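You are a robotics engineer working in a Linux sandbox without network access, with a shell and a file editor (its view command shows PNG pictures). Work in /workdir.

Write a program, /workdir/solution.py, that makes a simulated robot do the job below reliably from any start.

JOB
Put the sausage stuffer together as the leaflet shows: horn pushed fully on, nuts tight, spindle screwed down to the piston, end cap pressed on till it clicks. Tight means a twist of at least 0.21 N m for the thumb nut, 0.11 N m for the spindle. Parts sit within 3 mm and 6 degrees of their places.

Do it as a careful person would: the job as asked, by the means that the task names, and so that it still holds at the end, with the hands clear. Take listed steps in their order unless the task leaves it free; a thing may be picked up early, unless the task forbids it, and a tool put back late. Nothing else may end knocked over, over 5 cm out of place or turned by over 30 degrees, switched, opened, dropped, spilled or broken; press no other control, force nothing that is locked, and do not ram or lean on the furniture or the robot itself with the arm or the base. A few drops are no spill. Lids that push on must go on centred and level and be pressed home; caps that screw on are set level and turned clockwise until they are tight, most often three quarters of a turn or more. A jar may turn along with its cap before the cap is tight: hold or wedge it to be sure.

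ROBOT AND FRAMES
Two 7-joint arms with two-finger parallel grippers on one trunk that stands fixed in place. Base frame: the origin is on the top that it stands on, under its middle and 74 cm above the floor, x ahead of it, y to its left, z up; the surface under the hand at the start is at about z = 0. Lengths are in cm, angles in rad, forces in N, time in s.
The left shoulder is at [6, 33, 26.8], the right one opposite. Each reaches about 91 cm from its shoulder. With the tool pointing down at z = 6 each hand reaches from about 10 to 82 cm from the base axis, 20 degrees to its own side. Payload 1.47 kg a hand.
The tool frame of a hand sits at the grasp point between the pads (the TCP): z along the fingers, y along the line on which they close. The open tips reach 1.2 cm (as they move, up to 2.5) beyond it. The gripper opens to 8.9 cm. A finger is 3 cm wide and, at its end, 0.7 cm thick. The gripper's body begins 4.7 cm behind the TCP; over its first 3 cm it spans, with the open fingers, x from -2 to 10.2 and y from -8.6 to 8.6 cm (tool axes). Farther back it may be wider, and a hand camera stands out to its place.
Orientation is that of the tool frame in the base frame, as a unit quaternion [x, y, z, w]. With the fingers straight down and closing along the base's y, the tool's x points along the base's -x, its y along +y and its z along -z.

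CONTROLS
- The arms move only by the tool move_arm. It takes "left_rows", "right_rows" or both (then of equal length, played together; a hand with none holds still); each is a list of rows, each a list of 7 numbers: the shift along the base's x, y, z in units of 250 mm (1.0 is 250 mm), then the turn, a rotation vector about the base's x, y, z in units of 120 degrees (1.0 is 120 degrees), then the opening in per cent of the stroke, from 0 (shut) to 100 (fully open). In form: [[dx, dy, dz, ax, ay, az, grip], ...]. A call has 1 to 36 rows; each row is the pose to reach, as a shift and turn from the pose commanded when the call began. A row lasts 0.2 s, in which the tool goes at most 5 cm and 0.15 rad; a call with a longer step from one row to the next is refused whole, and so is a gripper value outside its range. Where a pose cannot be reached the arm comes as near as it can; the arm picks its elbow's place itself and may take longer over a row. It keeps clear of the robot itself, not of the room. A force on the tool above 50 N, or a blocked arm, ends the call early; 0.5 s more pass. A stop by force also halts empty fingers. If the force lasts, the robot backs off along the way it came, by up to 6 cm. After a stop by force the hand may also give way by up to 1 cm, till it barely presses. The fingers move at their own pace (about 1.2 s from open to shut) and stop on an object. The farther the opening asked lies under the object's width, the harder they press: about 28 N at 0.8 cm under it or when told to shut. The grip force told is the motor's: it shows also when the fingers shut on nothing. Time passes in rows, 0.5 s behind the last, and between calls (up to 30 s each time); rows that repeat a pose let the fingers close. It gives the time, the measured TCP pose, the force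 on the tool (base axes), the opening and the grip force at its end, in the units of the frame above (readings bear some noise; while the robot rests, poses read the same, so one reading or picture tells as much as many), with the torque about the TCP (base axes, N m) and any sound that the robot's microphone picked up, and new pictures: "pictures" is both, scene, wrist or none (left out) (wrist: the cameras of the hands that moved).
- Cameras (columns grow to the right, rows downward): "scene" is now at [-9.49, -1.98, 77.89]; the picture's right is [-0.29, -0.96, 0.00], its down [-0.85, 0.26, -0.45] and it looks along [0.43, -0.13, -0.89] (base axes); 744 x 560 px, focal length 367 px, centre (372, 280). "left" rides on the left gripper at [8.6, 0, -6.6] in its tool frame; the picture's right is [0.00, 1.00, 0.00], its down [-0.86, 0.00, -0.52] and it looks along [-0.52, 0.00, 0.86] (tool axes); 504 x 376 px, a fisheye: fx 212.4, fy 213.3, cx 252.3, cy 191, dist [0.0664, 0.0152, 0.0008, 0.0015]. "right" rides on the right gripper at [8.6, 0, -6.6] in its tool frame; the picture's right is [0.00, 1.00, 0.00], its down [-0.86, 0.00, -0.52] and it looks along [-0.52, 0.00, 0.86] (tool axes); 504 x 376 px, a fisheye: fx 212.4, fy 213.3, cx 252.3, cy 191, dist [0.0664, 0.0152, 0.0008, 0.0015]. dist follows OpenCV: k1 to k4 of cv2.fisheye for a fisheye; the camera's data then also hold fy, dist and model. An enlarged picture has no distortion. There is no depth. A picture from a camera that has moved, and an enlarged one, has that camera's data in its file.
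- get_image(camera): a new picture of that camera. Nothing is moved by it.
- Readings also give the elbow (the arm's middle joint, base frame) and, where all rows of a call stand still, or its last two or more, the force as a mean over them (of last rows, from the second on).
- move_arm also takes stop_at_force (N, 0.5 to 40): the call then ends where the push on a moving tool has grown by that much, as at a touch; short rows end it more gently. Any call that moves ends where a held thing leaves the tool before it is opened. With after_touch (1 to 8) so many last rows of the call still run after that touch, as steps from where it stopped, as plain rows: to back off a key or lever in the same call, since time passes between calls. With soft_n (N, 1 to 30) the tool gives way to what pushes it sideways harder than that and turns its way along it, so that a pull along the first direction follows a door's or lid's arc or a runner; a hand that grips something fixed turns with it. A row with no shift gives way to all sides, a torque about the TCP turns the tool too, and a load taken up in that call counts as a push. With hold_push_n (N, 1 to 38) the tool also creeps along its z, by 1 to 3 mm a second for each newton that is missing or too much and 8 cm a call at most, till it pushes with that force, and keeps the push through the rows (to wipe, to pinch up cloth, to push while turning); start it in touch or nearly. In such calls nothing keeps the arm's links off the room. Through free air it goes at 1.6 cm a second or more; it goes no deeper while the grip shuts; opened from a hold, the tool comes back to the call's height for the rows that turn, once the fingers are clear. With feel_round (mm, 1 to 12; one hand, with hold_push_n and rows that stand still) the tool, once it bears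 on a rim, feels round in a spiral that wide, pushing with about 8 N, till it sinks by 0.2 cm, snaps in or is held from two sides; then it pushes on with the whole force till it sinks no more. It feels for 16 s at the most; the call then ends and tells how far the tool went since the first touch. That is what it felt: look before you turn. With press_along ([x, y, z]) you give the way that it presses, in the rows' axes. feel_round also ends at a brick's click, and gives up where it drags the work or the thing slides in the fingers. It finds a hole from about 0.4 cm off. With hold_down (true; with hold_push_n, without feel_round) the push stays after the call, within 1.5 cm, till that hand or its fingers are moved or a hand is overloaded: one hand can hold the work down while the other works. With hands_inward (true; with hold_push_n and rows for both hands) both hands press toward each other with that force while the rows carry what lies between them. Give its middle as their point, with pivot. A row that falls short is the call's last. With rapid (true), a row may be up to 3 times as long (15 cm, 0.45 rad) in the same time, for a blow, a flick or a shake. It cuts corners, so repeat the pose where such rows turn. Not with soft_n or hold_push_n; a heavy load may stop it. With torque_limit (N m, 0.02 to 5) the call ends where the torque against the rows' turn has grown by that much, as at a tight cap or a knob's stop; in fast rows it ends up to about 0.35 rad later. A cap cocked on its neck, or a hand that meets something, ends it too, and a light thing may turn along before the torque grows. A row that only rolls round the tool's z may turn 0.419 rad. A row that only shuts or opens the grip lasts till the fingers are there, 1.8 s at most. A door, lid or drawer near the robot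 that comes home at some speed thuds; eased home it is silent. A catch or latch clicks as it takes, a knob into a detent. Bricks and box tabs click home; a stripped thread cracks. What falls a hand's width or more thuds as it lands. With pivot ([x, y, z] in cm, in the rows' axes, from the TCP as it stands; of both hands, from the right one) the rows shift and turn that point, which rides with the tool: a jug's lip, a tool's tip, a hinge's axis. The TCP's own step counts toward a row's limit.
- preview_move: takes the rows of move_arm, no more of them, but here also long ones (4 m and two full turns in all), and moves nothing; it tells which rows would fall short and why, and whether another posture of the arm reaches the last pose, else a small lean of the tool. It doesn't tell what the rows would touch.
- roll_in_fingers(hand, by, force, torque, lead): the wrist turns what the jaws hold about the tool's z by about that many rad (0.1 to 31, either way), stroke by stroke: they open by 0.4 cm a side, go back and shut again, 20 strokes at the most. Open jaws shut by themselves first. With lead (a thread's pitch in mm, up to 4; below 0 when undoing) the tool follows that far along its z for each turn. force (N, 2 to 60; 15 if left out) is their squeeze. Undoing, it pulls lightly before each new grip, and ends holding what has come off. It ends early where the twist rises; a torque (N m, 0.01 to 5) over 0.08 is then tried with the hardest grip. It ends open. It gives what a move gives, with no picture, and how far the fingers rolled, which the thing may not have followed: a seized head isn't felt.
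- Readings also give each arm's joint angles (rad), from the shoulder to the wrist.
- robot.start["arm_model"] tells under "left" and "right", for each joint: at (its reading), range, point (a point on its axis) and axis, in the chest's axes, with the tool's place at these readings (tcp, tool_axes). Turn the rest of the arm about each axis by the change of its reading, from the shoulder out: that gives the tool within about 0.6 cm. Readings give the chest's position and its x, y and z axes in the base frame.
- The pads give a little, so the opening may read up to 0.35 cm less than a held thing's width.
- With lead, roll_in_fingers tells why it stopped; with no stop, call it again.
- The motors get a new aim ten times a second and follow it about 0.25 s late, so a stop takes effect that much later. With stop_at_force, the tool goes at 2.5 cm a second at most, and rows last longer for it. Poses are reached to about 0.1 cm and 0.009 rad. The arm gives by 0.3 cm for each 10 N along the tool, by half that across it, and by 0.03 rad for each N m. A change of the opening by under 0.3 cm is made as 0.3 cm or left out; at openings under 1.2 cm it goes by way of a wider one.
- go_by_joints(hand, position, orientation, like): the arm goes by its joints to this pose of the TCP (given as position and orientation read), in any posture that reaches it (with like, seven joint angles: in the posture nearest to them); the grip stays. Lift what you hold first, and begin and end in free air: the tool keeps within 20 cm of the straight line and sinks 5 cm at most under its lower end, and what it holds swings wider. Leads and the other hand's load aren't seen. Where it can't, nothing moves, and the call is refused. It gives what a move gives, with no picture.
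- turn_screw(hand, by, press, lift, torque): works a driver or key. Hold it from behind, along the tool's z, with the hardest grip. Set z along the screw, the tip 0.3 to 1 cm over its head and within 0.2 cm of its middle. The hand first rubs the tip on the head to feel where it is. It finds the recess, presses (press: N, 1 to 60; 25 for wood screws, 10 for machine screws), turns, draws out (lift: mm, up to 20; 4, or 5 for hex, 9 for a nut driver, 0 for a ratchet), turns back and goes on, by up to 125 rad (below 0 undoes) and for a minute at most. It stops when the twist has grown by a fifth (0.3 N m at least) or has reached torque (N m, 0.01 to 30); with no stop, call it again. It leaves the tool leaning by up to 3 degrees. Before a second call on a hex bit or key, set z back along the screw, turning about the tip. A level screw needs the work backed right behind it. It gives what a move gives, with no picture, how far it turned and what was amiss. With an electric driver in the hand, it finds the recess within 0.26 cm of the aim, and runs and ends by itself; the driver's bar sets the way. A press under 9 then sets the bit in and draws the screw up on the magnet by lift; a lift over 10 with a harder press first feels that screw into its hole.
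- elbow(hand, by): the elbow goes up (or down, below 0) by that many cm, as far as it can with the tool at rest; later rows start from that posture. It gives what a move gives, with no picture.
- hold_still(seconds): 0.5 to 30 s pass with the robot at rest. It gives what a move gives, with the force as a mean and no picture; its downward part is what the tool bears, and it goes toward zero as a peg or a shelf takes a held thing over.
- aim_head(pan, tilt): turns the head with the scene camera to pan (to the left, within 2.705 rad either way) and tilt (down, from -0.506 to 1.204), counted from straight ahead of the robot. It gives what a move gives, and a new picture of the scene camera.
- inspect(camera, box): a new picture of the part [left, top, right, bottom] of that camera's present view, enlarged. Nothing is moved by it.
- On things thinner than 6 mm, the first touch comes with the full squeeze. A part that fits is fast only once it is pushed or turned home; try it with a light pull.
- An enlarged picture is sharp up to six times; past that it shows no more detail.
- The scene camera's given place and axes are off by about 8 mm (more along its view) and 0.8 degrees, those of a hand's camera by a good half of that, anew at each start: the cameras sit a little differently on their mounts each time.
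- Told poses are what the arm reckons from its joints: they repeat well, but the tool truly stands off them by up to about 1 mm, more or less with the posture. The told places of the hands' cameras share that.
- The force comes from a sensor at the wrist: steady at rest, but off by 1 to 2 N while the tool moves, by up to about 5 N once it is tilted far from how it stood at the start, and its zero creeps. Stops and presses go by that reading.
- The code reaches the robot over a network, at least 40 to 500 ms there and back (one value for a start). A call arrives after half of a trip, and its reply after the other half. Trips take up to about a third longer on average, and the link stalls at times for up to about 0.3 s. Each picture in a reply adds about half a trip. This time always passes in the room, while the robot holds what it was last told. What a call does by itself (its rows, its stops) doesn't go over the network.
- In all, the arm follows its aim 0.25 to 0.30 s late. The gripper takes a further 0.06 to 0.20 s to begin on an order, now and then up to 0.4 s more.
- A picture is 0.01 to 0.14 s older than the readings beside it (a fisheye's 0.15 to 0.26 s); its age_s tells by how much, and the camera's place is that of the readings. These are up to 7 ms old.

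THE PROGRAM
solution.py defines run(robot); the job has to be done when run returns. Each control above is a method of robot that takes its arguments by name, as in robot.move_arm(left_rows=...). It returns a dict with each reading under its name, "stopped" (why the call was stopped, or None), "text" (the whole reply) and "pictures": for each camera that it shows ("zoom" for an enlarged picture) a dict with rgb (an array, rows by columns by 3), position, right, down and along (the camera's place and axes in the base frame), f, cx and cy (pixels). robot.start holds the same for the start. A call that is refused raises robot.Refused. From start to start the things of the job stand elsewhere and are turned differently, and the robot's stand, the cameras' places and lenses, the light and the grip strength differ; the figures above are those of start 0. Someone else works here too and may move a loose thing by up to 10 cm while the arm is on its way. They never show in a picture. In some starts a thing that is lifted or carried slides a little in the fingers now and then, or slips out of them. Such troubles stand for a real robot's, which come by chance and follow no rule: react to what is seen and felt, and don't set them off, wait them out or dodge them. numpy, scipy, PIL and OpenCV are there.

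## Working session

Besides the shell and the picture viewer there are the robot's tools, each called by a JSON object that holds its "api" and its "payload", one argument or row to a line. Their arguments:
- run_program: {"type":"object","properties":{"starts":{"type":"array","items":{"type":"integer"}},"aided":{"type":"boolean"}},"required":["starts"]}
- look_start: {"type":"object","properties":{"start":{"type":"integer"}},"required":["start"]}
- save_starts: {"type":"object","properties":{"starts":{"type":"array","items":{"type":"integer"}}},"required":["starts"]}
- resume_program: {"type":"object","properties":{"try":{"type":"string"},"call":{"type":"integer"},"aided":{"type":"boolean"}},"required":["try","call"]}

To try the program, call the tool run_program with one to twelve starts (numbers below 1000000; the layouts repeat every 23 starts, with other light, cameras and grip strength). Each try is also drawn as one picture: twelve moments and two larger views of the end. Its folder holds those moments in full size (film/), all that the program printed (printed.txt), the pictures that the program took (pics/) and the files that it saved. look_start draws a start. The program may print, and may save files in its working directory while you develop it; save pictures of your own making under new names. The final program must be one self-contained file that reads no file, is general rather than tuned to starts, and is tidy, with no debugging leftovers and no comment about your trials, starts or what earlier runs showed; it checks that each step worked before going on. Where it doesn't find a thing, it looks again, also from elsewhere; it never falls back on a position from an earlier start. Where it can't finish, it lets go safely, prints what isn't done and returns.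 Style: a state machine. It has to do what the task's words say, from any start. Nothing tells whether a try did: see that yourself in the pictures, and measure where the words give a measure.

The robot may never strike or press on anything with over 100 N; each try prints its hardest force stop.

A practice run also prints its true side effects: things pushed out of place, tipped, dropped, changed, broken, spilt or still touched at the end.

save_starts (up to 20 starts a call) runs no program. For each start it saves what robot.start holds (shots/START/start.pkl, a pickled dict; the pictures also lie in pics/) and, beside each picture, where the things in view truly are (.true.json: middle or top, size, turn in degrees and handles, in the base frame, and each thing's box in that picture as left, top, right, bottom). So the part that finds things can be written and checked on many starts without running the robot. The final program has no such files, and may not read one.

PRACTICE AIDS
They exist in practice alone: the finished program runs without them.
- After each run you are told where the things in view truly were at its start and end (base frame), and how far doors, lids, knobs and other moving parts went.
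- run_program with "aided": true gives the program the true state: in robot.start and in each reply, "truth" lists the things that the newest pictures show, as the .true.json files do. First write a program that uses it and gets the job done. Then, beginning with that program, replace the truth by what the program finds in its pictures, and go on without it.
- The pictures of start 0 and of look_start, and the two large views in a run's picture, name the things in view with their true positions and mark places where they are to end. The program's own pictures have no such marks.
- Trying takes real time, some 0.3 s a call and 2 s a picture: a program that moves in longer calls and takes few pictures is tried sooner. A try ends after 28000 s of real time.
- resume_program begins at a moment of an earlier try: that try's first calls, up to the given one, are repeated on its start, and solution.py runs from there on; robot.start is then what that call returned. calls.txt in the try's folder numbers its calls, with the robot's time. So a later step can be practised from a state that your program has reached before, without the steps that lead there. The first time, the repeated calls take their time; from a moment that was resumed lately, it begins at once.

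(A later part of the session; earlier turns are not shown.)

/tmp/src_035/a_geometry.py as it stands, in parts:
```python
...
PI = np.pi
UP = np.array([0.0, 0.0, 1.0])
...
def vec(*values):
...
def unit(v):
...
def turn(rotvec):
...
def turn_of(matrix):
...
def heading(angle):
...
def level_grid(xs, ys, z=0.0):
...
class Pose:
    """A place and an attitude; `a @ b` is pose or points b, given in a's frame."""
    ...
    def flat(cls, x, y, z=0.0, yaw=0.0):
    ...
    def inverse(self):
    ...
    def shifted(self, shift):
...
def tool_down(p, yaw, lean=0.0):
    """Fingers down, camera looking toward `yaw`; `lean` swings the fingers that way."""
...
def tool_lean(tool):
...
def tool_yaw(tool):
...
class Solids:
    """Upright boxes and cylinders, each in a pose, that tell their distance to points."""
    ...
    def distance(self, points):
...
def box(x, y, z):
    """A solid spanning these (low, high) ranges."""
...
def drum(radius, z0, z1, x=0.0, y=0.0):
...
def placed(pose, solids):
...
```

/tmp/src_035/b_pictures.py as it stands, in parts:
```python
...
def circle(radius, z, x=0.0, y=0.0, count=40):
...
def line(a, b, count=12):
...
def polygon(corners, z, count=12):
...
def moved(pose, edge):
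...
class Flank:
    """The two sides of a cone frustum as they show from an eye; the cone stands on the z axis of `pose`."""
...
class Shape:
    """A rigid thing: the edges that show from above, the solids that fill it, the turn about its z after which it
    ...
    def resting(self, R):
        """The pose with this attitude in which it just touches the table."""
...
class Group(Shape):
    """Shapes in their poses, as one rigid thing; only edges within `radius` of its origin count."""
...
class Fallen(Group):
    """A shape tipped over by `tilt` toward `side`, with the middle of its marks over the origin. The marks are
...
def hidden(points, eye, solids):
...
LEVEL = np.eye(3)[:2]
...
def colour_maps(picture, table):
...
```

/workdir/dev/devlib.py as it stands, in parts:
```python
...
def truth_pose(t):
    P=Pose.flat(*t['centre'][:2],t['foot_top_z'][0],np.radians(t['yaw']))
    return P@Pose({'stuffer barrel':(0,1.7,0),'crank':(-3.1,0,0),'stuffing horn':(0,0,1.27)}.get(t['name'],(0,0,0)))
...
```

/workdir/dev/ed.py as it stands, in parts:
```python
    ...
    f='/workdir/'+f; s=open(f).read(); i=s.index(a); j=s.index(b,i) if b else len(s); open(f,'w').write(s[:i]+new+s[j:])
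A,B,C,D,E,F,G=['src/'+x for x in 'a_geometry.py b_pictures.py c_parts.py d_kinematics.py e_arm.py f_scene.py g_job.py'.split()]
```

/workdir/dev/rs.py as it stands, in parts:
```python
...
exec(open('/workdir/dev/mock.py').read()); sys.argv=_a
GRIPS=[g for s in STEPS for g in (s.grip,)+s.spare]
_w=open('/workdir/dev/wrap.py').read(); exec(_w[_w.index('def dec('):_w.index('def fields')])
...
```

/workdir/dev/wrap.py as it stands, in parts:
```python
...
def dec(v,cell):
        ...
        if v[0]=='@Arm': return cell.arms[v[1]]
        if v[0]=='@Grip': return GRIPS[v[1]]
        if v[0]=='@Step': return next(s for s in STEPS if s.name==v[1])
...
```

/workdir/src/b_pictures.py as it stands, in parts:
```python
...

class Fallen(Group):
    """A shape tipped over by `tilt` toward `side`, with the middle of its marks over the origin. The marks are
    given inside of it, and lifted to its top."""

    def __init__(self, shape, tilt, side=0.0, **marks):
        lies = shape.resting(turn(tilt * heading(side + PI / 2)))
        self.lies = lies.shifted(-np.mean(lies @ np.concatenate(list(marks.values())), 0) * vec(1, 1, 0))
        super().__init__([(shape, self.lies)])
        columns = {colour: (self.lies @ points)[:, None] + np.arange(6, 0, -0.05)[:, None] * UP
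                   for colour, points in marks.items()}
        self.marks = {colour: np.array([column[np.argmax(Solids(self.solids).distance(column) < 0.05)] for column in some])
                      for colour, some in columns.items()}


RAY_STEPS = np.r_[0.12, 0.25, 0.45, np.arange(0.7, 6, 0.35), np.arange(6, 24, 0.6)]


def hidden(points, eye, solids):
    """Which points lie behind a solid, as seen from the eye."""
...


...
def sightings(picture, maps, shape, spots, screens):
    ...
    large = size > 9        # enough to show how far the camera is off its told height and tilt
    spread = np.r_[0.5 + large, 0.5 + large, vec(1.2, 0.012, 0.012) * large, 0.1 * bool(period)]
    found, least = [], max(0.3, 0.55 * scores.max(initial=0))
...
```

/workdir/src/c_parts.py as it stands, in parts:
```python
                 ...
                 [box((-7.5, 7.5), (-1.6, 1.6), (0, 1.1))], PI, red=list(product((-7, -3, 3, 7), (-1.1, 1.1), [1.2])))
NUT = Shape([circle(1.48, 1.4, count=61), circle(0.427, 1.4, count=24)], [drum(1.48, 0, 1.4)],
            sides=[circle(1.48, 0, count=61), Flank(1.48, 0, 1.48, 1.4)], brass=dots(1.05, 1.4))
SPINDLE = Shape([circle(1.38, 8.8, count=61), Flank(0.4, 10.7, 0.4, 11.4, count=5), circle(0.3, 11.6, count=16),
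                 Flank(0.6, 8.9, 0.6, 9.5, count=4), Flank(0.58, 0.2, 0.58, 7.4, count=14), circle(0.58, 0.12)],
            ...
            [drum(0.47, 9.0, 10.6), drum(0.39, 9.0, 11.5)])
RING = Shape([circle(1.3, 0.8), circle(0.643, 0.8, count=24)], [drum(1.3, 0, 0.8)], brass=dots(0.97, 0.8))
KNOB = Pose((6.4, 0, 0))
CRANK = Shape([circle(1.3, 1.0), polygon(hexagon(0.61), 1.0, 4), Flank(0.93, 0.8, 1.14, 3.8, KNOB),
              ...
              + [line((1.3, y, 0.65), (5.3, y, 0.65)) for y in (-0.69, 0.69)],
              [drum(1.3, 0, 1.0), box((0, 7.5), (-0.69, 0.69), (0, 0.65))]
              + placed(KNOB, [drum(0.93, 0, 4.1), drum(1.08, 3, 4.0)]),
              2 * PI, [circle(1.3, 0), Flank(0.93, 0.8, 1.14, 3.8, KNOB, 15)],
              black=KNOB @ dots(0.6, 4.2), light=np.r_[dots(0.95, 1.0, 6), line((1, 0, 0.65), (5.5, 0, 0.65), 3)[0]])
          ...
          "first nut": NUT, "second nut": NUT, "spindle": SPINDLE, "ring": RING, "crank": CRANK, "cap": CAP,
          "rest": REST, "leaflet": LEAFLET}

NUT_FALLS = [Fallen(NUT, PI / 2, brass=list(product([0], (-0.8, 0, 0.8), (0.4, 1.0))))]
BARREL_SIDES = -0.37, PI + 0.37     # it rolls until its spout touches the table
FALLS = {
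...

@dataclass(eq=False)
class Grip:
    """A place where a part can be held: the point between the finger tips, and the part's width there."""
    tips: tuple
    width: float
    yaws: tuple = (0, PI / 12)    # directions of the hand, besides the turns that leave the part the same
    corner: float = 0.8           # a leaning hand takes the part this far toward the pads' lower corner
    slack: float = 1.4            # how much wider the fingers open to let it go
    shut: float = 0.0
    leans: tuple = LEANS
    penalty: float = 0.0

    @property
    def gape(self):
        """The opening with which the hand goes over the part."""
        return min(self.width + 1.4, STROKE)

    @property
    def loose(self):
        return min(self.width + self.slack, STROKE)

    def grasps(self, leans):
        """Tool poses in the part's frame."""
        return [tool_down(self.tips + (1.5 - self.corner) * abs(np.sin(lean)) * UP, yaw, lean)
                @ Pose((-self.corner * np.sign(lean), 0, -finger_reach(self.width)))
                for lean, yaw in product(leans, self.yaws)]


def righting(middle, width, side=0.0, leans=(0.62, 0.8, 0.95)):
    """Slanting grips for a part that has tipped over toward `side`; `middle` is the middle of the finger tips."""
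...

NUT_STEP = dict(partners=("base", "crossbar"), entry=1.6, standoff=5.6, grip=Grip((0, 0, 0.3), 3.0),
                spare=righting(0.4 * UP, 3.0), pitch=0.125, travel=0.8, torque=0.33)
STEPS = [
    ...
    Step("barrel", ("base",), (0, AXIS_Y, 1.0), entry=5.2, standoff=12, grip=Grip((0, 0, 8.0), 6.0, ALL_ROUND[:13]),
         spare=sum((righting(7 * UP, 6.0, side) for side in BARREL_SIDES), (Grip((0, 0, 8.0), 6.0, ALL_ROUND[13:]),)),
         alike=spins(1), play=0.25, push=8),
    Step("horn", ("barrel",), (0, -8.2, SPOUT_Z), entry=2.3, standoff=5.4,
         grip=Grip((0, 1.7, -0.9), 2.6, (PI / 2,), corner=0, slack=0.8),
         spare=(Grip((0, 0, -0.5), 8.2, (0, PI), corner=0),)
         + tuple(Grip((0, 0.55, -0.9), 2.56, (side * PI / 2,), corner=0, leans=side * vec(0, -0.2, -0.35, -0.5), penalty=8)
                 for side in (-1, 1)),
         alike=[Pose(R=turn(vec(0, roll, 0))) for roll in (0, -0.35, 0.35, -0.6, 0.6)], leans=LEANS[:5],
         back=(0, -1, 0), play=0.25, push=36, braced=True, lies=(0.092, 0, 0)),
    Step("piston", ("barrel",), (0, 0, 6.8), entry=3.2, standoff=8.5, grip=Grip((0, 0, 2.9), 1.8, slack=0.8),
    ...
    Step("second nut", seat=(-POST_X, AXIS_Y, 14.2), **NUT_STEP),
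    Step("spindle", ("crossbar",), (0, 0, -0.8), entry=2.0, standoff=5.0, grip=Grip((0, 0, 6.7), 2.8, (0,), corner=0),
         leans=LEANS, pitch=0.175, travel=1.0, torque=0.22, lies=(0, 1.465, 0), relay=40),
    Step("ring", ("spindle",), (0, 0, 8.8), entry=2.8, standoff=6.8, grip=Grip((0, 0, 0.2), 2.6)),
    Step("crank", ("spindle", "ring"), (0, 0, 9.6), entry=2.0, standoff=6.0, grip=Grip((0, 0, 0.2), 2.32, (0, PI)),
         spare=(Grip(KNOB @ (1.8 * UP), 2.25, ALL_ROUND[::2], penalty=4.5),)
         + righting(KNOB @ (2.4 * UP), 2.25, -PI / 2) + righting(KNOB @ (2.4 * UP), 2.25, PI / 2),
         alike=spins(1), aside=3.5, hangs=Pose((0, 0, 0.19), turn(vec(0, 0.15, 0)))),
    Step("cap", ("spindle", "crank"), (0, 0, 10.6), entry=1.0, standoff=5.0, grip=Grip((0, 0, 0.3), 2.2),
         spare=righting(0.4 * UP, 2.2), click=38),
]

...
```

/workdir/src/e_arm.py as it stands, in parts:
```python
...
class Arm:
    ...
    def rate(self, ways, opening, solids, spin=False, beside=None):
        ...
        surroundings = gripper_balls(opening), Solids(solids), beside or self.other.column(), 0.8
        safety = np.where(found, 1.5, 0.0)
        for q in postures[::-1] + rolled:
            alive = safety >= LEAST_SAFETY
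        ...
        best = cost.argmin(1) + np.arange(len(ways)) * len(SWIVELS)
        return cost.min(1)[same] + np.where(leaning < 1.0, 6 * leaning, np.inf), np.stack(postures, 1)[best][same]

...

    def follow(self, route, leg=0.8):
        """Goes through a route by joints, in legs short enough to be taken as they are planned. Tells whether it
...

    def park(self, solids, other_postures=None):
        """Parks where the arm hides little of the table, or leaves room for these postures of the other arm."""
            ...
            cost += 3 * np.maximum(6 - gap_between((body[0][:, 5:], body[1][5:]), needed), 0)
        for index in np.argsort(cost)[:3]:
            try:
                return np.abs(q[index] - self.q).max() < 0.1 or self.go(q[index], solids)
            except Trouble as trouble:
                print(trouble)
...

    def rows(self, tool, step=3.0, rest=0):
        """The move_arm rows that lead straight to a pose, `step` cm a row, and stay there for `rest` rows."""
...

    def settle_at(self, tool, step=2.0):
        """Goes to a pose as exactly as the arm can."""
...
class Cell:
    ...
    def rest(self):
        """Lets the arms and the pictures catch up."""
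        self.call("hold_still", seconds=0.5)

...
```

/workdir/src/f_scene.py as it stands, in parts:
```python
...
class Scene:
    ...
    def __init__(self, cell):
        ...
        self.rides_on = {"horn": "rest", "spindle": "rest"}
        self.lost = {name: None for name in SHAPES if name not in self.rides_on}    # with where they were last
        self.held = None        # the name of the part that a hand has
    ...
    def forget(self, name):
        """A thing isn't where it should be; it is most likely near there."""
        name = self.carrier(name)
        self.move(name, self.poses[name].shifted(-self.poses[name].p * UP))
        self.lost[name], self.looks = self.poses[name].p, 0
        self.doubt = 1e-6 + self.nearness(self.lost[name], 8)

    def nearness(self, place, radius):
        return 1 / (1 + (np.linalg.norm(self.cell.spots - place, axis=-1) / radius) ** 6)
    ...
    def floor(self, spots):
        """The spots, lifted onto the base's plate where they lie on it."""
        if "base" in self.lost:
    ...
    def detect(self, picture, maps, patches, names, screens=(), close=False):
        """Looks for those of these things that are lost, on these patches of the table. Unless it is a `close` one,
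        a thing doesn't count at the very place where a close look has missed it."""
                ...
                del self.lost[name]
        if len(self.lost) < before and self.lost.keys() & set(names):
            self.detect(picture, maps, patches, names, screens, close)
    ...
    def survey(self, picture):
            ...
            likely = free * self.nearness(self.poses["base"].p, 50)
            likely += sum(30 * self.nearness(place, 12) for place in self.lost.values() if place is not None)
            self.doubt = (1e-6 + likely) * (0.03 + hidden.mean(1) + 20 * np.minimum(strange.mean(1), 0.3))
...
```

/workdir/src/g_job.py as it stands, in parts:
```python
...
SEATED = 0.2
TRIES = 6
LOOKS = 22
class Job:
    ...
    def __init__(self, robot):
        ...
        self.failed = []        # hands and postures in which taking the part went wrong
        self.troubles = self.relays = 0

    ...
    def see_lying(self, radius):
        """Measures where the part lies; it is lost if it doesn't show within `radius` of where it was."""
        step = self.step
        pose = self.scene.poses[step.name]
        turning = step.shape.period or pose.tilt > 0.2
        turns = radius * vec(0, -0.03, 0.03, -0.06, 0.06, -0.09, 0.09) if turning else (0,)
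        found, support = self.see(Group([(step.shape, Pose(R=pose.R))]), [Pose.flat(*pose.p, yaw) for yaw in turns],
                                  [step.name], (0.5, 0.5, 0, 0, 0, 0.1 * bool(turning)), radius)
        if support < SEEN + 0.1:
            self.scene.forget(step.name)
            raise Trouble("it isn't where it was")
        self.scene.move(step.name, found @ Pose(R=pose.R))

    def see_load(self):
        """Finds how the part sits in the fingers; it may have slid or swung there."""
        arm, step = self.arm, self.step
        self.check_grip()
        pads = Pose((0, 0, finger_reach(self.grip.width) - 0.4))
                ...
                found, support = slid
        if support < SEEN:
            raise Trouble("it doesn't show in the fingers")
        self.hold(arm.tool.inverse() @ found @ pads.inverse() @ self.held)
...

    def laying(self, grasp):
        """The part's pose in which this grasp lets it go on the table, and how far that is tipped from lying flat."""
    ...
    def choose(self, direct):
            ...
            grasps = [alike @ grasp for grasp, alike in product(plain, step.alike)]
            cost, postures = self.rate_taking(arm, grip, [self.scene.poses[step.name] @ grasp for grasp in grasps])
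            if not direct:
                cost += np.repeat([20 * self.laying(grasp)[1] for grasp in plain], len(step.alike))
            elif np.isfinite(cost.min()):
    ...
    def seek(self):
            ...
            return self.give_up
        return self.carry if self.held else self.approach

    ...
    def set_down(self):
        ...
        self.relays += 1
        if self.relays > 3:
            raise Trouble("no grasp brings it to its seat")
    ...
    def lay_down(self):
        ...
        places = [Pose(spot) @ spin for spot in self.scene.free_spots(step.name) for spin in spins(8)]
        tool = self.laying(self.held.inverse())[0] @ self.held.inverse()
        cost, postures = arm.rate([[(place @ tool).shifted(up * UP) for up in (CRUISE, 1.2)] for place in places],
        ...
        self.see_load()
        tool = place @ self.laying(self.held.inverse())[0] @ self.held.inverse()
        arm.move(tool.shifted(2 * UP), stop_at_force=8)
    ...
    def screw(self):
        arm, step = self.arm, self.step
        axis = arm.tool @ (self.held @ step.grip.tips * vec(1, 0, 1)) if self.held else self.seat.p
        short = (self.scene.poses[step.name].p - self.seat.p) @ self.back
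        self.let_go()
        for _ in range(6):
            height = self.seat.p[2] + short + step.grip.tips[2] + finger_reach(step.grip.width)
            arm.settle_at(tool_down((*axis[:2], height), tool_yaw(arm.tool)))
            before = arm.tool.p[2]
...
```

View /workdir/pics/s.png

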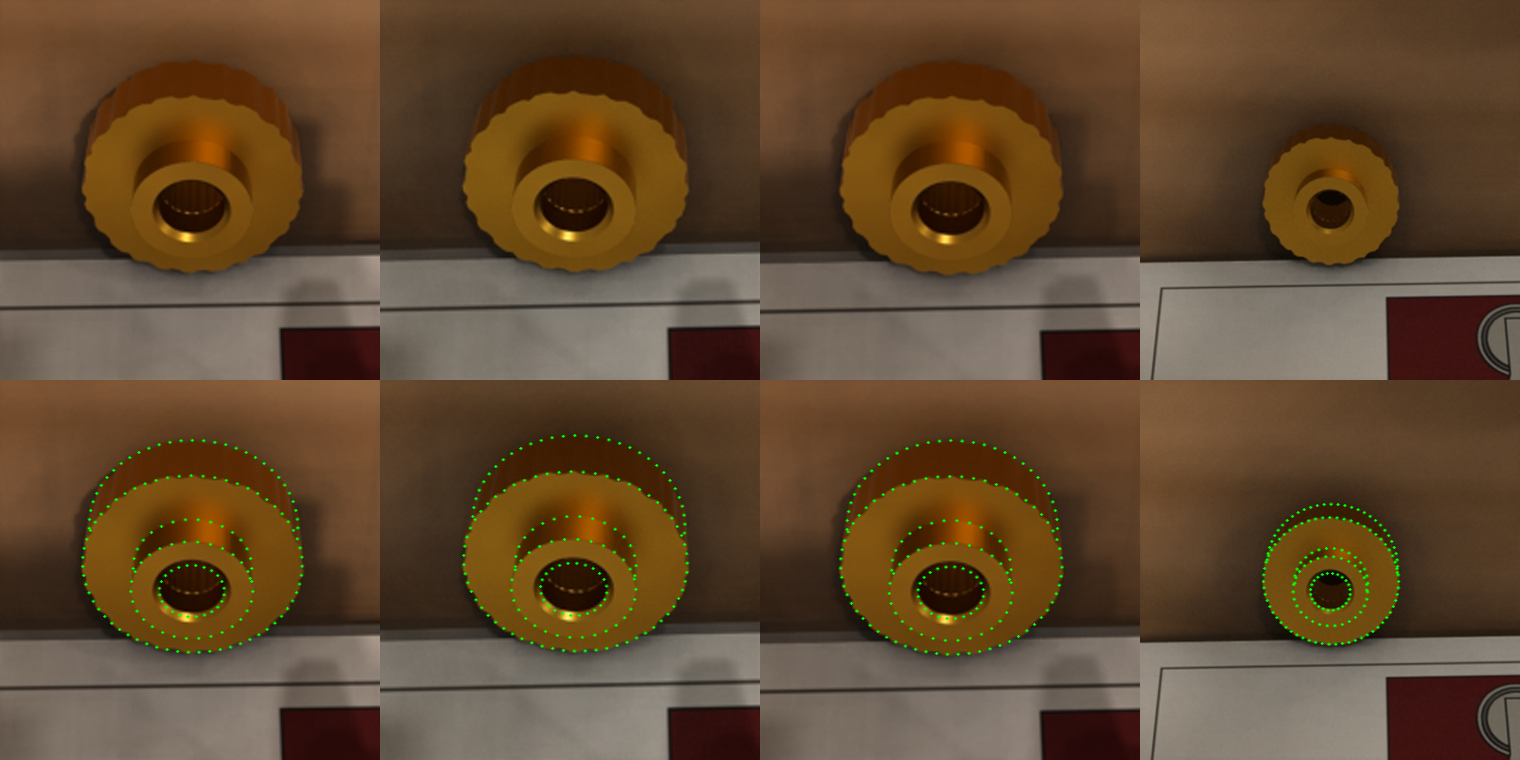

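```bash
cd /workdir; cat > dev/t23.py <<'E'
exec(open('/workdir/dev/ld.py').read())
ims=[]
def mk(z0,xe,z1=.65):
    return Shape([circle(1.3, 1.0), circle(1.3,0), Flank(1.3,0,1.3,1,count=3),polygon(hexagon(0.61), 1.0, 2), Flank(0.93, 0.8, 1.14, 3.8, KNOB,15),
               moved(KNOB, circle(0.8, 4.4, count=16)), moved(KNOB, circle(1.15, 4.0, count=24))]
              + [line((1.3, y, z), (xe, y, z)) for y in (-0.69, 0.69) for z in (z0,z1)]+[line((xe,y,z0),(xe,y,z1),3) for y in (-.69,.69)],
              [drum(1.3, 0, 1.0), box((0, xe), (-0.69, 0.69), (z0, z1))]+ placed(KNOB, [drum(0.93, 0.7, 4.1), drum(1.08, 3, 4.0)]))
for n in (624,645,647):
    s=load(f'/workdir/runs/035_start138/p{n:04d}.pkl'); p=s['pic']; P=s['poses']['crank']; res=[]
    for z0 in (0,.1,.2):
      for z1 in (.6,.7):
        for xe in (7.1,7.3,7.5):
            sh=mk(z0,xe,z1); Q,sup=fit(sh,search(p,sh,[P],.5)[0],[p],(.3,.3,.3,.05,.05,.05)); res.append((round(float(sup),2),z0,xe,z1,Q))
    res.sort(key=lambda r:-r[0]); print([r[:4] for r in res[:4]],res[0][-1].p,res[0][-1].R[2])
    ims+= [dots(p,mk(*res[0][1:4]),res[0][-1],sc=500/p.size[0])]
for n in (585,608):
    s=load(f'/workdir/runs/035_start138/h{n:04d}.pkl'); p=s['pic']
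    spots=level_grid(np.arange(-6,6,.5),np.arange(-6,6,.5)).reshape(-1,3)+vec(20,24,0); maps=colour_maps(p,vec(20,24,0)+level_grid(np.arange(-20,20,2.),np.arange(-20,20,2.)).reshape(-1,3))
    for sh in [CRANK]+FALLS['crank']:
        print(n,[(R.p.round(1),round(float(a),2),{c:coloured(p,maps,c,pts).mean().round(2).item() for c,pts in open_marks(sh,R).items()}) for R,a in sightings(p,maps,sh,spots,[]) if a>.3])
sheet(ims,3)
E
python dev/t23.py; cat runs/03[45]*/log.txt | grep "see_lying" | awk '{printf "%.1f\n",$4-0.049}' | sort | uniq -c | tr '\n' ' '
```

```text
[(0.75, 0.1, 7.1, 0.7), (0.75, 0.1, 7.3, 0.7), (0.74, 0.1, 7.5, 0.7), (0.71, 0.2, 7.1, 0.7)] [16.233 23.442  1.218] [-0.026  0.994  0.103]
[(0.69, 0.1, 7.5, 0.7), (0.66, 0.1, 7.1, 0.7), (0.66, 0.1, 7.3, 0.7), (0.61, 0, 7.5, 0.7)] [16.112 23.629  1.314] [0.031 1.    0.001]
[(0.76, 0.1, 7.3, 0.7), (0.76, 0.1, 7.5, 0.7), (0.75, 0.1, 7.1, 0.7), (0.7, 0, 7.5, 0.7)] [16.181 23.543  1.228] [-0.025  0.994  0.107]
585 [(array([16.6, 23.6,  0. ]), 0.31, {'black': 0.99, 'light': 0.29})]
585 [(array([20.2, 24.7,  0. ]), 0.31, {'black': 0.96, 'light': 1.0})]
585 [(array([20.8, 23.7,  0. ]), 0.33, {'black': 0.79, 'light': 0.02})]
608 [(array([16.4, 22.9,  0. ]), 0.36, {'black': 0.47, 'light': 0.41})]
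608 [(array([19.9, 24.4,  0. ]), 0.57, {'black': 1.0, 'light': 1.0})]
608 []
      5 -0.0       3 0.0       1 0.2       2 0.3       6 0.4       9 0.5      19 0.6     113 0.7     162 0.8     163 0.9       5 1.0 
```

View /workdir/pics/s.png

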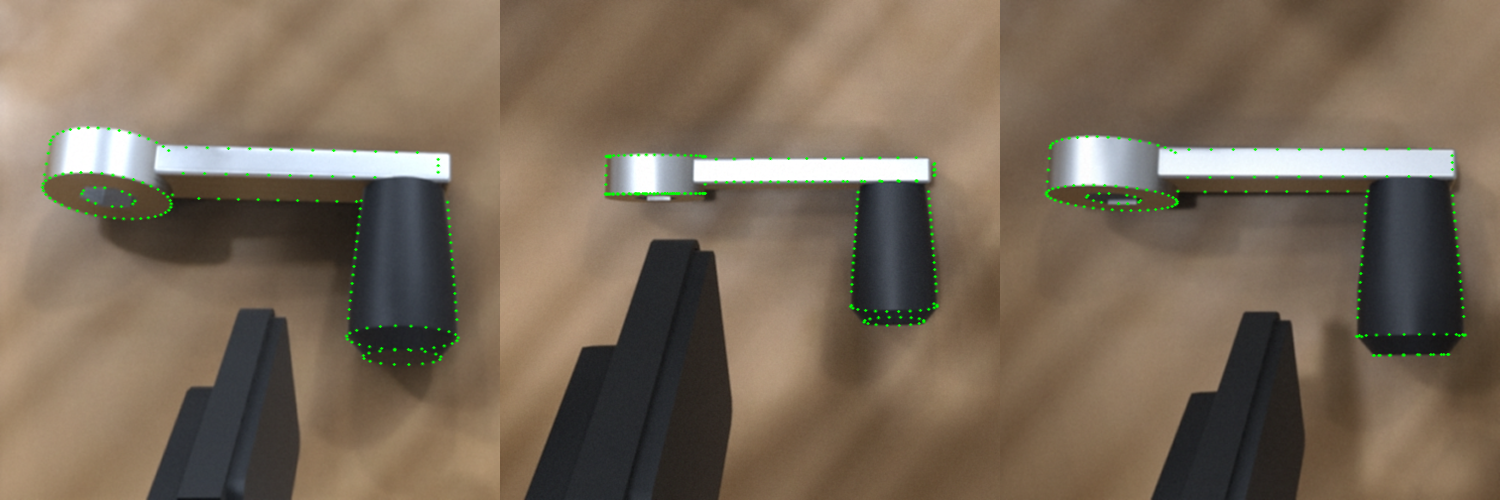

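```bash
cd /workdir; cat > /tmp/e1.py <<'E'
exec(open('/workdir/dev/ed.py').read())
# ---- shapes
between(B,'class Fallen(Group):','RAY_STEPS =','''class Fallen(Group):
    """A shape tipped over by `tilt` toward `side`, with the middle of its marks over the origin. The marks are
    given inside of it, and lifted to its top. `holds` are points of it, with its width across its axis there; those
    with a third entry have that width along the axis."""

    def __init__(self, shape, tilt, holds, side=0.0, **marks):
        lies = shape.resting(turn(tilt * heading(side + PI / 2)))
        self.lies = lies.shifted(-np.mean(lies @ np.concatenate(list(marks.values())), 0) * vec(1, 1, 0))
        self.holds, self.side = holds, side
        super().__init__([(shape, self.lies)])
        columns = {colour: (self.lies @ points)[:, None] + np.arange(6, 0, -0.05)[:, None] * UP
                   for colour, points in marks.items()}
        self.marks = {colour: np.array([column[np.argmax(Solids(self.solids).distance(column) < 0.05)] for column in some])
                      for colour, some in columns.items()}


''')
sub(B,"    spread = np.r_[0.5 + large, 0.5 + large, vec(1.2, 0.012, 0.012) * large, 0.1 * bool(period)]",
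      "    rocking = 0.012 * large + 0.05 * (shape.lies.tilt > 0)\n    spread = 0.5 + large, 0.5 + large, 1.2 * large, rocking, rocking, 0.1 * bool(period)")
between(C,'NUT = Shape(','SPINDLE = Shape','''NUT = Shape([circle(1.48, 1.4, count=61), circle(0.427, 1.4, count=24)], [drum(1.48, 0.5, 1.4), drum(0.8, 0, 0.5)],
            sides=[circle(1.48, 0.5, count=61), Flank(1.48, 0.5, 1.48, 1.4, count=5), circle(0.8, 0, count=30),
                   Flank(0.8, 0, 0.8, 0.5, count=3), circle(0.48, 0, count=24)], brass=dots(1.05, 1.4))
''')
sub(C,"[drum(1.3, 0, 0.8)], brass=dots(0.97, 0.8))","[drum(1.3, 0, 0.8)],\n             sides=[circle(1.3, 0), Flank(1.3, 0, 1.3, 0.8, count=5)], brass=dots(0.97, 0.8))")
sub(C,"box((0, 7.5), (-0.69, 0.69), (0, 0.65))]","box((0, 7.3), (-0.69, 0.69), (0.1, 0.65))]")
sub(C,"+ placed(KNOB, [drum(0.93, 0, 4.1), drum(1.08, 3, 4.0)]),\n              2 * PI, [circle(1.3, 0), Flank(0.93, 0.8, 1.14, 3.8, KNOB, 15)],",
      "+ placed(KNOB, [drum(0.93, 0.7, 4.1), drum(1.08, 3, 4.0)]),\n              2 * PI, [circle(1.3, 0), Flank(1.3, 0, 1.3, 1.0, count=4), Flank(0.93, 0.8, 1.14, 3.8, KNOB, 15)]\n              + [line((1.3, y, z), (7.3, y, z), 20) for y in (-0.69, 0.69) for z in (0.1, 0.7)],")
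between(C,'NUT_FALLS =','\n\n# -----','''def ridge(spread, *heights):
    """Marks for a round part that lies on its side."""
    return list(product([0], (-spread, 0, spread), heights))


NUT_FALLS = [Fallen(NUT, PI / 2, [(0.95 * UP, 3.0), (0.7 * UP, 1.4, "along")], brass=ridge(0.8, 0.7, 1.2)),
             Fallen(NUT, PI, [(0.95 * UP, 3.0)], brass=dots(1.1, 0.9))]
FALLS = {
    "barrel": [Fallen(BARREL, PI / 2, [(7 * UP, 6.0)], side,        # it rolls until its spout touches the table
                      light=np.r_[line((0, 0, 0), (0, 0, 10), 6)[0], line((0, -3, 4.2), (0, -7, 4.2), 3)[0]])
               for side in (-0.37, PI + 0.37)],
    "piston": [Fallen(PISTON, tilt, [(3 * UP, 1.8), (0.6 * UP, 5.28)],
                      light=ridge(1.5, 0.6) + [(0, 0, 2.8), (0, 0, 3.6)]) for tilt in (PI / 2, 2.11)],
    "first nut": NUT_FALLS, "second nut": NUT_FALLS,
    "spindle": [Fallen(SPINDLE, 1.465, [(8.2 * UP, 2.8), (5 * UP, 1.2)],
                       light=ridge(0.7, 8.2) + [(0, 0, z) for z in (4.5, 6, 9.8)])],
    "ring": [Fallen(RING, PI / 2, [(0.4 * UP, 2.6), (0.4 * UP, 0.8, "along")], brass=ridge(0.7, 0.25, 0.55))],
    "crank": [Fallen(CRANK, 1.47, [(KNOB @ (2.6 * UP), 2.2), (vec(3.2, 0, 0.4), 0.6, "along")], side,
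                     black=KNOB @ list(product((-0.4, 0.4), [0], (2, 3.4))),
                     light=[(x, 0, 0.4) for x in (-0.6, 0, 0.6, 2.5)]) for side in (-PI / 2, PI / 2)],
    "cap": [Fallen(CAP, PI / 2, [(0.8 * UP, 2.2), (0.9 * UP, 1.8, "along")], black=ridge(0.5, 0.4, 1.2))],
}
''')
sub(C,'"rest": REST, "leaflet": LEAFLET}\n\n','"rest": REST, "leaflet": LEAFLET}\n\n\n')
between(C,'def righting(','@dataclass(eq=False)\nclass Step','''@dataclass(eq=False)
class Rescue(Grip):
    """A grip on a part that lies in the pose `lies`. The pads are centred on the point, as far as the table lets
    them."""
    lies: Pose = Pose()

    def grasps(self, leans):
        point, tools = self.lies @ self.tips, []
        for lean, yaw in product(leans, self.yaws):
            slope = abs(np.sin(lean))
            aside = np.clip(1.5 - (point[2] - 0.6) / max(slope, 0.01), 0, 0.9)
            bottom = point[2] - 0.5 * np.cos(lean) - (1.5 - aside) * slope
            tool = tool_down(point + max(0.15 - bottom, 0) * UP, yaw, lean)
            tools.append(self.lies.inverse() @ tool @ Pose((-aside * np.sign(lean), 0, 0.5 - finger_reach(self.width))))
        return tools


def rescues(fallen):
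    return [Rescue(point, width, fallen.side + PI / 2 * len(along) + vec(0, PI), lies=fallen.lies,
                   leans=LEANS[:3] if along else LEANS + (-0.95, 0.95), penalty=4 * len(along))
            for point, width, *along in fallen.holds]


RESCUES = {name: [grip for fallen in falls for grip in rescues(fallen)] for name, falls in FALLS.items()}


''')
sub(C,'''grip=Grip((0, 0, 0.3), 3.0),
                spare=righting(0.4 * UP, 3.0), pitch''','''grip=Grip((0, 0, 0.3), 3.0),
                pitch''')
sub(C,"spare=sum((righting(7 * UP, 6.0, side) for side in BARREL_SIDES), (Grip((0, 0, 8.0), 6.0, ALL_ROUND[13:]),)),","spare=(Grip((0, 0, 8.0), 6.0, ALL_ROUND[13:]),),")
sub(C,'''         + tuple(Grip((0, 0.55, -0.9), 2.56, (side * PI / 2,), corner=0, leans=side * vec(0, -0.2, -0.35, -0.5), penalty=8)
                 for side in (-1, 1)),''','''         + tuple(Grip((0, 0.55, -0.9), 2.56, (side * PI / 2,), corner=0, leans=side * vec(0, -0.2, -0.35, -0.5), penalty=8)
                 for side in (-1, 1))
         + tuple(Grip((0, y, -0.5), width, (-PI / 2, PI / 2), corner=0, leans=LEANS[:5], penalty=16)
                 for y, width in ((3.4, 2.6), (-1.2, 1.55), (-3.2, 1.55))),''')
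sub(C,''', slack=0.8),
         spare=righting(2.9 * UP, 1.8, leans=(0.8, 1.2, 1.45))),''',', slack=0.8)),')
sub(C,'''grip=Grip((0, 0, 6.7), 2.8, (0,), corner=0),
         leans=LEANS,''','''grip=Grip((0, 0, 6.7), 2.8, (0, PI / 6), corner=0),
         alike=spins(6), leans=LEANS,''')
sub(C,'''penalty=4.5),)
         + righting(KNOB @ (2.4 * UP), 2.25, -PI / 2) + righting(KNOB @ (2.4 * UP), 2.25, PI / 2),''','penalty=4.5),),')
sub(C,'''2.2),
         spare=righting(0.4 * UP, 2.2), click=38),''','2.2), click=38),')
# ---- arm
between(E,'    def follow(self, route','    def park(','''    def follow(self, route, leg):
        """Goes through a route in legs short enough to be taken as they are planned. Tells whether it got to the
        end."""
        for a, b in zip(route, route[1:]):
            change = np.abs(b - a)
            legs = int(np.ceil(max(change[:6].max(), change[6] / 3) / leg)) if change.max() > 2e-3 else 0
            for q in np.linspace(a, b, legs + 1)[1:]:
                stopped = self.glide(q) if len(self.load) else None
                if not stopped and (not len(self.load) or np.abs(q - self.q).max() > 0.1):
                    tool = self.chain.pose(q)
                    try:
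                        stopped = self.cell.call("go_by_joints", hand=self.name, like=q.tolist(), position=tool.p.tolist(),
                                                 orientation=Rotation.from_matrix(tool.R).as_quat().tolist())["stopped"]
                    except Trouble:
                        return False
                if stopped:
                    raise Trouble(f"the {self.name} arm was {stopped}")
                if np.ptp(self.chain.forward(np.array([q, self.q]))[0], axis=0).max() > 5:
                    return False
        return True

    def glide(self, goal):
        """Carries at a gentle pace along the way that the tool takes to a posture. Tells why it stopped, if it did."""
        _, _, p, R = self.chain.forward(np.linspace(self.q, goal, 21))
        turns = turn_of(R[1:] @ R[:-1].transpose(0, 2, 1))
        rows = 20 * max(np.linalg.norm(np.diff(p, axis=0), axis=1).max() / 2.0, np.linalg.norm(turns, axis=1).max() / 0.12)
        _, _, p, R = self.chain.forward(np.linspace(self.q, goal, 2 + min(int(rows), 35)))
        return self.play(p[1:] - p[0], turn_of(R[1:] @ R[0].T))["stopped"]

    def go(self, goal, solids):
        legs = (0.5, 0.4, 0.3) if len(self.load) else (0.8, 0.5, 0.3)
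        if not any(self.follow(self.route(goal, solids), leg) for leg in legs):
            raise Trouble(f"the {self.name} arm doesn't keep to its route")

''')
between(E,'    def rows(self, tool','    def settle_at(','''    def play(self, shifts, turns, **options):
        grips = np.full(len(shifts), np.clip(100 * self.grip / STROKE, 0, 100))
        rows = np.c_[shifts / 25, turns / (2 * PI / 3), grips].tolist()
        return self.cell.call("move_arm", **{f"{self.name}_rows": rows}, **options)

    def move(self, tool, step=3.0, rest=0, **options):
        """Goes straight to a pose, `step` cm a row, and stays there for `rest` rows."""
        shift, spin = tool.p - self.tool.p, turn_of(tool.R @ self.tool.R.T)
        count = min(int(np.ceil(max(1, np.linalg.norm(shift) / step, np.linalg.norm(spin) / 0.12))), 36 - rest)
        shares = np.minimum(np.arange(1, count + rest + 1) / count, 1)[:, None]
        return self.play(shares * shift, shares * spin, **options)

''')
sub(E,'''        for index in np.argsort(cost)[:3]:
            try:
                return np.abs(q[index] - self.q).max() < 0.1 or self.go(q[index], solids)
''','''        for goal in q[np.argsort(cost)[:3]]:
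            try:
                if np.abs(goal - self.q).max() > 0.1:
                    self.go(goal, solids)
                return
''')
sub(E,"        safety = np.where(found, 1.5, 0.0)\n","        safety = np.where(found & np.repeat(leaning[first] < 1.0, len(SWIVELS)), 1.5, 0.0)\n")
sub(E,"cost.min(1)[same] + np.where(leaning < 1.0, 6 * leaning, np.inf)","cost.min(1)[same] + 6 * leaning")
# ---- scene
sub(F,"# with where they were last","# with their last poses")
between(F,'        name = self.carrier(name)\n        self.move(name, self.poses[name].shifted','    def nearness','''        name = self.carrier(name)
        self.lost[name], self.looks = self.poses[name], 0
        self.move(name, self.poses[name].shifted(-self.poses[name].p * UP))
        self.doubt = 1e-6 + self.nearness(self.poses[name].p, 8)

''')
between(F,'        """The spots, lifted onto','    def hidden(','''        """The spots, lifted onto the plate of the base or of the rest where they lie on it."""
        for name, half, top in (("base", (7.7, 9.2), PLATE_TOP), ("rest", (5.7, 4.7), 0.8)):
            if name not in self.lost:
                on_plate = np.all(np.abs(self.poses[name].inverse() @ spots)[:, :2] < half, 1)
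                spots = spots + top * on_plate[:, None] * UP
        return spots

    def refuted(self, name, pose):
        """Whether a hand has just missed the thing in this very pose."""
        last = self.lost[name]
        return last is not None and np.linalg.norm(pose.p - last.p) < 1 and pose.R[:, 2] @ last.R[:, 2] > 0.95

''')
between(F,'        """Looks for those of these things that are lost','        if len(self.lost) < before','''        """Looks for those of these things that are lost, on these patches of the table. Only a `close` look can
        find a thing where a hand has just missed it."""
        screens, before = list(screens), len(self.lost)
        level, sighted = self.floor(patches.reshape(-1, 3)), []
        level = level[~self.hidden(picture, level + 0.5 * UP, screens, -1.0)]
        for name in [name for name in names if name in self.lost]:
            others = self.known_solids() + screens
            for shape in [self.figure(name)] + FALLS.get(name, []) * (self.lost[name] is not None):
                for pose, support in sightings(picture, maps, shape, level, others):
                    score = support * colour_match(picture, maps, shape, pose, others)
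                    refuted = self.refuted(name, pose @ shape.lies)
                    if score > FOUND and (close or not refuted):
                        sighted.append((score - 0.03 * shape.lies.tilt - 0.3 * refuted, name, shape, pose, support))
        for _, name, shape, pose, support in sorted(sighted, key=lambda one: -one[0]):
            others = self.known_solids()
            if (name in self.lost and Solids(others).distance(Solids(placed(pose, shape.solids)).centre).min() > 0.1
                    and support * colour_match(picture, maps, shape, pose, others + screens) > FOUND):
                self.poses.update({other: pose @ shape.lies @ own for other, own in self.members(name).items()})
                del self.lost[name]
''')
sub(F,"30 * self.nearness(place, 12) for place in self.lost.values() if place is not None","30 * self.nearness(last.p * vec(1, 1, 0), 12) for last in self.lost.values() if last")
# ---- job
sub(G,"TRIES = 6","TRIES = 10")
between(G,"        turning = step.shape.period or pose.tilt > 0.2","        if support < SEEN + 0.1:","""        fallen = pose.tilt > 0.2
        turning = bool(step.shape.period) or fallen
        turns = radius * vec(0, -0.03, 0.03, -0.06, 0.06, -0.09, 0.09) if turning else (0,)
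        found, support = self.see(Group([(step.shape, Pose(R=pose.R))]), [Pose.flat(*pose.p, yaw) for yaw in turns],
                                  [step.name], (0.5, 0.5, *vec(0.05, 0.05, 0.05) * fallen, 0.1 * turning), radius)
""")
between(G,'        step = self.step\n        spread = np.r_[np.maximum(0.5','        if support < SEEN:\n            return None','''        step = self.step
        twist, rocking = step.play / 5 + step.hangs.tilt / 4, step.hangs.tilt / 3
        spread = np.r_[np.maximum(0.5 * np.abs(step.back), 0.05 + step.play), rocking, rocking, twist]

        def look():
            poses = [self.seat.shifted(short * self.back) @ Pose.flat(0, 0, 0, yaw) @ step.hangs
                     for yaw in {0, 0.7 * twist, -0.7 * twist}]
            return self.see(step.shape, poses, [step.name], spread, radius, UP[None] if step.back[2] else LEVEL)

        found, support = look()
        if support < SEEN + 0.25:
            self.scene.poses[step.name] = self.seat.shifted(short * self.back)
            if self.see_seat(0.8):
                found, support = look()
''')
between(G,'    def laying(self, grasp)','            cost, postures = self.rate_taking(arm, grip, [self.scene.poses[step.name] @ grasp for','''    def laying(self, grip, grasp):
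        """The part's pose in which this grasp lets it go on the table, and how far that is tipped from lying flat."""
        step, balls = self.step, gripper_balls(grip.loose)
        balls[:, 3] += 0.8 * (balls[:, 2] < -1)
        lies = min((Pose(R=turn(step.lies)) @ alike for alike in step.alike), key=lambda lies: tool_lean(lies @ grasp))
        axis = unit(np.cross(UP, (lies @ grasp).R[:, 2]))
        for tipped in np.arange(0, PI, 0.05):
            pose = step.shape.resting(turn(tipped * axis) @ lies.R)
            sunk = max(-lowest(pose @ grasp, balls), 0)
            if sunk < 0.7 and tool_lean(pose @ grasp) < 0.96:
                break
        return pose.shifted(sunk * UP), tipped

    def choose(self, direct):
        """The cheapest way to take the part: its cost, hand, grip, grasp and postures; `direct`: it also puts it on."""
        step, best = self.step, (np.inf,)
        spare = RESCUES.get(step.name, ()) if self.scene.poses[step.name].tilt > 1 else step.spare
        for arm, grip in product(self.cell.arms.values(), (step.grip, *(() if direct else spare))):
            plain = grip.grasps(step.leans if direct else grip.leans)
            grasps = [alike @ grasp for grasp, alike in product(plain, step.alike)]
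''')
sub(G,"20 * self.laying(grasp)[1]","20 * self.laying(grip, grasp)[1]")
sub(G,"        tool = self.laying(self.held.inverse())[0] @","        tool = self.laying(self.grip, self.held.inverse())[0] @")
sub(G,"tool = place @ self.laying(self.held.inverse())[0] @","tool = place @ self.laying(self.grip, self.held.inverse())[0] @")
sub(G,"if self.relays > 3:","if self.relays > 5:")
sub(G,'''        axis = arm.tool @ (self.held @ step.grip.tips * vec(1, 0, 1)) if self.held else self.seat.p
''','''        aside = arm.tool @ (self.held @ step.grip.tips * vec(1, 0, 1)) - self.seat.p if self.held else np.zeros(3)
''')
sub(G,'''        for _ in range(6):
            height = self.seat.p[2] + short + step.grip.tips[2] + finger_reach(step.grip.width)
            arm.settle_at(tool_down((*axis[:2], height), tool_yaw(arm.tool)))''','''        for _ in range(9):
            height = short + step.grip.tips[2] + finger_reach(step.grip.width)
            arm.settle_at(tool_down(self.seat.p + (*aside[:2], height), tool_yaw(arm.tool)))''')
E
python /tmp/e1.py; sed -i 's/GRIPS=\[g for s in STEPS for g in (s.grip,)+s.spare\]/GRIPS=[g for s in STEPS for g in (s.grip,*s.spare,*RESCUES.get(s.name,()))]/' dev/wrap.py dev/rs.py; cat dev/t21.py | head -40; cat dev/x3.py | head -30
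```

```text
exec(open('/workdir/dev/t18.py').read().split("if __name__")[0])
ims=[]
for s in mosaics(only=sys.argv[1:]):
    sc=scene_of(s); p=s['pic']; base=s['T']['base']
    seen = search(p, BASE, [base @ Pose.flat(0, 0, 0, yaw) for yaw in (0, -0.02, 0.02, -0.04, 0.04)], 4.0)[0]
    for r in ((7,5,3,2.5),(10,7,5,4,3,2.5)):
        Q, support = fit(BASE, seen, [p], (1, 1, 1, 0.015, 0.015, 0.03),reaches=r); d=base.inverse()@Q
        print(s['n'],round(support,2),(base.inverse()@seen).p.round(1),d.p.round(1),np.degrees(turn_of(d.R)).round(1))
    im=dots(p,BASE,Q); c=p.project(Q@vec(0,0,4)).astype(int); ims.append(cv2.resize(im[c[1]-190:c[1]+190,c[0]-170:c[0]+170],None,fx=1.5,fy=1.5))
sheet(ims,3)

def experiment(j):
    r=j.cell.robot; out=[]; arm=j.cell.arms['left']; arm.set_grip(4.2)
    arm.go(arm.rate([[tool_down((30,5,16),0.)]],STROKE,[])[1][0][0],j.obstacles())
    for c,azs in ((vec(6,33,0),(-.6,-1.1)),(vec(6,-33,0),(1.2,.7,.2)),(vec(0,0,0),(0,.6))):
      for a in azs:
        for lean in (0,-.35,-.5,-.7,-.9):
          for skew in (0,.4):
            R=tool_down((0,0,0),a+skew,lean).R; tip=Pose((0,0,0),R)@vec(0,0,finger_reach(4.2)); z=.3+1.5*abs(np.sin(lean))
            goal=Pose(c+heading(a)*4+UP*z-tip,R); mid=Pose(c+heading(a)*16+UP*z-tip,R); rows=[]
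            for P in [Pose(arm.tool.p+(mid.p-arm.tool.p)*s,turn(min(1,2*s)*turn_of(mid.R@arm.tool.R.T))@arm.tool.R) for s in np.linspace(0,1,7)[1:]]+[Pose(mid.p+(goal.p-mid.p)*s,goal.R) for s in np.linspace(0,1,31)[1:]]:
                rows.append([*((P.p-arm.tool.p)/25),*(turn_of(P.R@arm.tool.R.T)/(2*PI/3)),arm.opening/STROKE*100])
            x=r.preview_move(left_rows=np.array(rows).tolist()); out.append((rows,{'text':x['text']}))
            import re; m=re.search(r'\(row (\d+): ([^;]*);',x['text']); n=int(m[1]) if m else 37
            log(c[:2],a,lean,skew,'tip centre r %.1f'%(16-.4*(n-7)),m[2][-22:] if m else '')
    pickle.dump(dict(out=out,q=arm.q,tool=(arm.tool.p,arm.tool.R),opening=arm.opening,qr=arm.other.q),open('prev.pkl','wb'))
```

```bash
cd /workdir; cat > /tmp/e2.py <<'E'
exec(open('/workdir/dev/ed.py').read())
sub(G,'''            self.scene.poses[step.name] = self.seat.shifted(short * self.back)
            if self.see_seat(0.8):
                found, support = look()
''','''            self.scene.poses[step.name] = self.seat.shifted(short * self.back)
            before = self.seat, dict(self.scene.poses)
            again = look() if self.see_seat(0.8) else (found, support)
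            if again[1] > support + 0.1:        # the base has been dragged a little
                found, support = again
            else:
                self.seat, self.scene.poses = before
''')
E
python /tmp/e2.py
cat > dev/x4.py <<'E'

# drop practice: every part is dropped once, on the lift or on the way to the base, and has to be recovered
INJ={}
_play=Arm.play
def play(s,shifts,turns,**o):
    who=sys._getframe(1).f_code.co_name
    lift=who=='move' and sys._getframe(2).f_code.co_name=='take'
    if INJ and len(s.load) and (lift if INJ['mode']=='lift' else who=='glide'):
        k=INJ['row']
        if k>=len(shifts) and not lift: INJ['row']-=len(shifts)
        else:
            k=min(k,len(shifts)-1); n=min(k+4,len(shifts)); g=np.full(n,100*s.grip/STROKE); g[k:]=min(100*(s.opening+1.5)/STROKE,100)
            s.cell.call('move_arm',**{f'{s.name}_rows':np.c_[shifts[:n]/25,turns[:n]/(2*PI/3),g].tolist()}); s.grip=s.opening
            s.cell.call('hold_still',seconds=1.5); log('   DROPPED',INJ['mode'],'at',s.tool.p.round(1),'lean',round(tool_lean(s.tool),2)); INJ.clear(); raise Trouble('dropped')
    return _play(s,shifts,turns,**o)
Arm.play=play
def tell(j,name):
    t=j.cell.robot.get_image(camera='scene').get('truth',[])
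    return [(np.round(x['centre'],1).tolist(),np.round(x['foot_top_z'],1).tolist(),x['yaw']) for x in t if NM.get(x['name'],x['name'])==name.replace('second','first')]
def experiment(j):
    rng=np.random.default_rng(int(1000*abs(j.cell.arms['left'].tool.p.sum())+100*j.cell.robot.start['pictures']['scene']['position'][2]))
    def go(state,until):
        while state and not until(state):
            try: state=state()
            except Trouble as e:
                j.troubles+=1; state=j.recover if j.troubles<TRIES else j.give_up
        return state
    go(j.survey,lambda s:s.__name__=='approach'); out=[]
    def mounting(arm,grasps): return np.zeros(len(grasps)),np.zeros((len(grasps),0,7))
    j.rate_mounting=mounting
    def carry():
        if INJ:
            tools=[Pose.flat(*(j.scene.poses['base']@vec(0,4.5,21)),y)@Pose(R=j.held.inverse().R) for y in ALL_ROUND[::3]]
            c,q=j.arm.rate([[t] for t in tools],j.grip.loose,j.obstacles())
            if np.isfinite(c.min()): j.travel(q[c.argmin()],j.step.name)
            INJ.update(mode='lift'); 
        if j.direct: j.lay_down(); return j.approach if INJ else None
        return j.set_down
    j.carry=carry; carry.__name__='carry'
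    for step in [STEPS[i] for i in rng.permutation(len(STEPS)) if STEPS[i].name in PARTS]:
        j.todo=[step]; j.troubles=j.relays=0; j.failed=[]; t0=j.cell.robot.t
        INJ.update(mode='lift',row=int(rng.integers(2,6))) if rng.random()<LIFT else INJ.update(mode='transit',row=int(rng.integers(2,22)))
        mode=INJ['mode']; log('=====',step.name,INJ)
        s=go(j.seek,lambda s:not INJ); truth=tell(j,step.name); log('   TRUTH',truth); j.relays=0
        s=go(s,lambda s:s.__name__=='take' and j.direct or s.__name__=='give_up' or step.name=='horn' and s.__name__=='carry' and j.direct)
        ok=s is not None and s.__name__!='give_up'
        if j.held:
            try: j.lay_down()
            except Trouble: j.give_up()
        log('===== RESULT',step.name,mode,'ok' if ok else 'FAILED','troubles',j.troubles,'relays',j.relays,'t',round(j.cell.robot.t-t0),truth)
        out.append(step.name[:6]+('' if ok else '!!')); INJ.clear()
        for k in list(j.scene.lost):
            del j.scene.lost[k]
            if k in j.scene.poses: j.scene.poses[k]=j.scene.poses[k].shifted(vec(0,0,-50))
    print(*out)
PARTS=[s.name for s in STEPS]; LIFT=.3
E
cat > /tmp/mk.py <<'E'
exec(open('/workdir/dev/rs.py').read())
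for d,n in (('035_start139',516),('035_start142',170),('035_start138',595)):
    j=restore(d,n); 
    if d.endswith('138'): j.scene.poses['crank']=Pose.flat(16.2,23.5,0,.65)@Pose(FALLS['crank'][0].lies.p*vec(0,0,1),FALLS['crank'][0].lies.R)
    t=time.time(); c=j.choose(False); print(d,c[:3] and c[0],c[1].name,c[2].tips,c[2].width,'lean',tool_lean(j.scene.poses[j.step.name]@c[3]),'tipped',j.laying(c[2],c[3])[1],j.laying(c[2],c[3])[0].p,time.time()-t)
j=restore('035_start143',514); j.scene.poses['first nut']=Pose((39.35,-6.65,0))@NUT_FALLS[1].lies
t=time.time(); c=j.choose(False); print(c[0],c[1].name,c[2].tips,'lean',tool_lean(j.scene.poses[j.step.name]@c[3]),'tipped',j.laying(c[2],c[3])[1],j.laying(c[2],c[3])[0].p,time.time()-t, j.choose(True)[0])
E
sed -i "s/if v\[0\]=='@Grip': return GRIPS\[v\[1\]\]/if v[0]=='@Grip': return GRIPS[v[1]%len(GRIPS)]/" dev/wrap.py; OMP_NUM_THREADS=1 python /tmp/mk.py
```

```text
035_start139 17.6595521777661 left [0.   0.   0.95] 3.0 lean 1.4901161193847656e-08 tipped 0.65 [0.    0.    0.537] 1.5358808040618896Traceback (most recent call last):
  File "/tmp/mk.py", line 5, in <module>
    t=time.time(); c=j.choose(False); print(d,c[:3] and c[0],c[1].name,c[2].tips,c[2].width,'lean',tool_lean(j.scene.poses[j.step.name]@c[3]),'tipped',j.laying(c[2],c[3])[1],j.laying(c[2],c[3])[0].p,time.time()-t)
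                                                             ~^^^
IndexError: tuple index out of range
```

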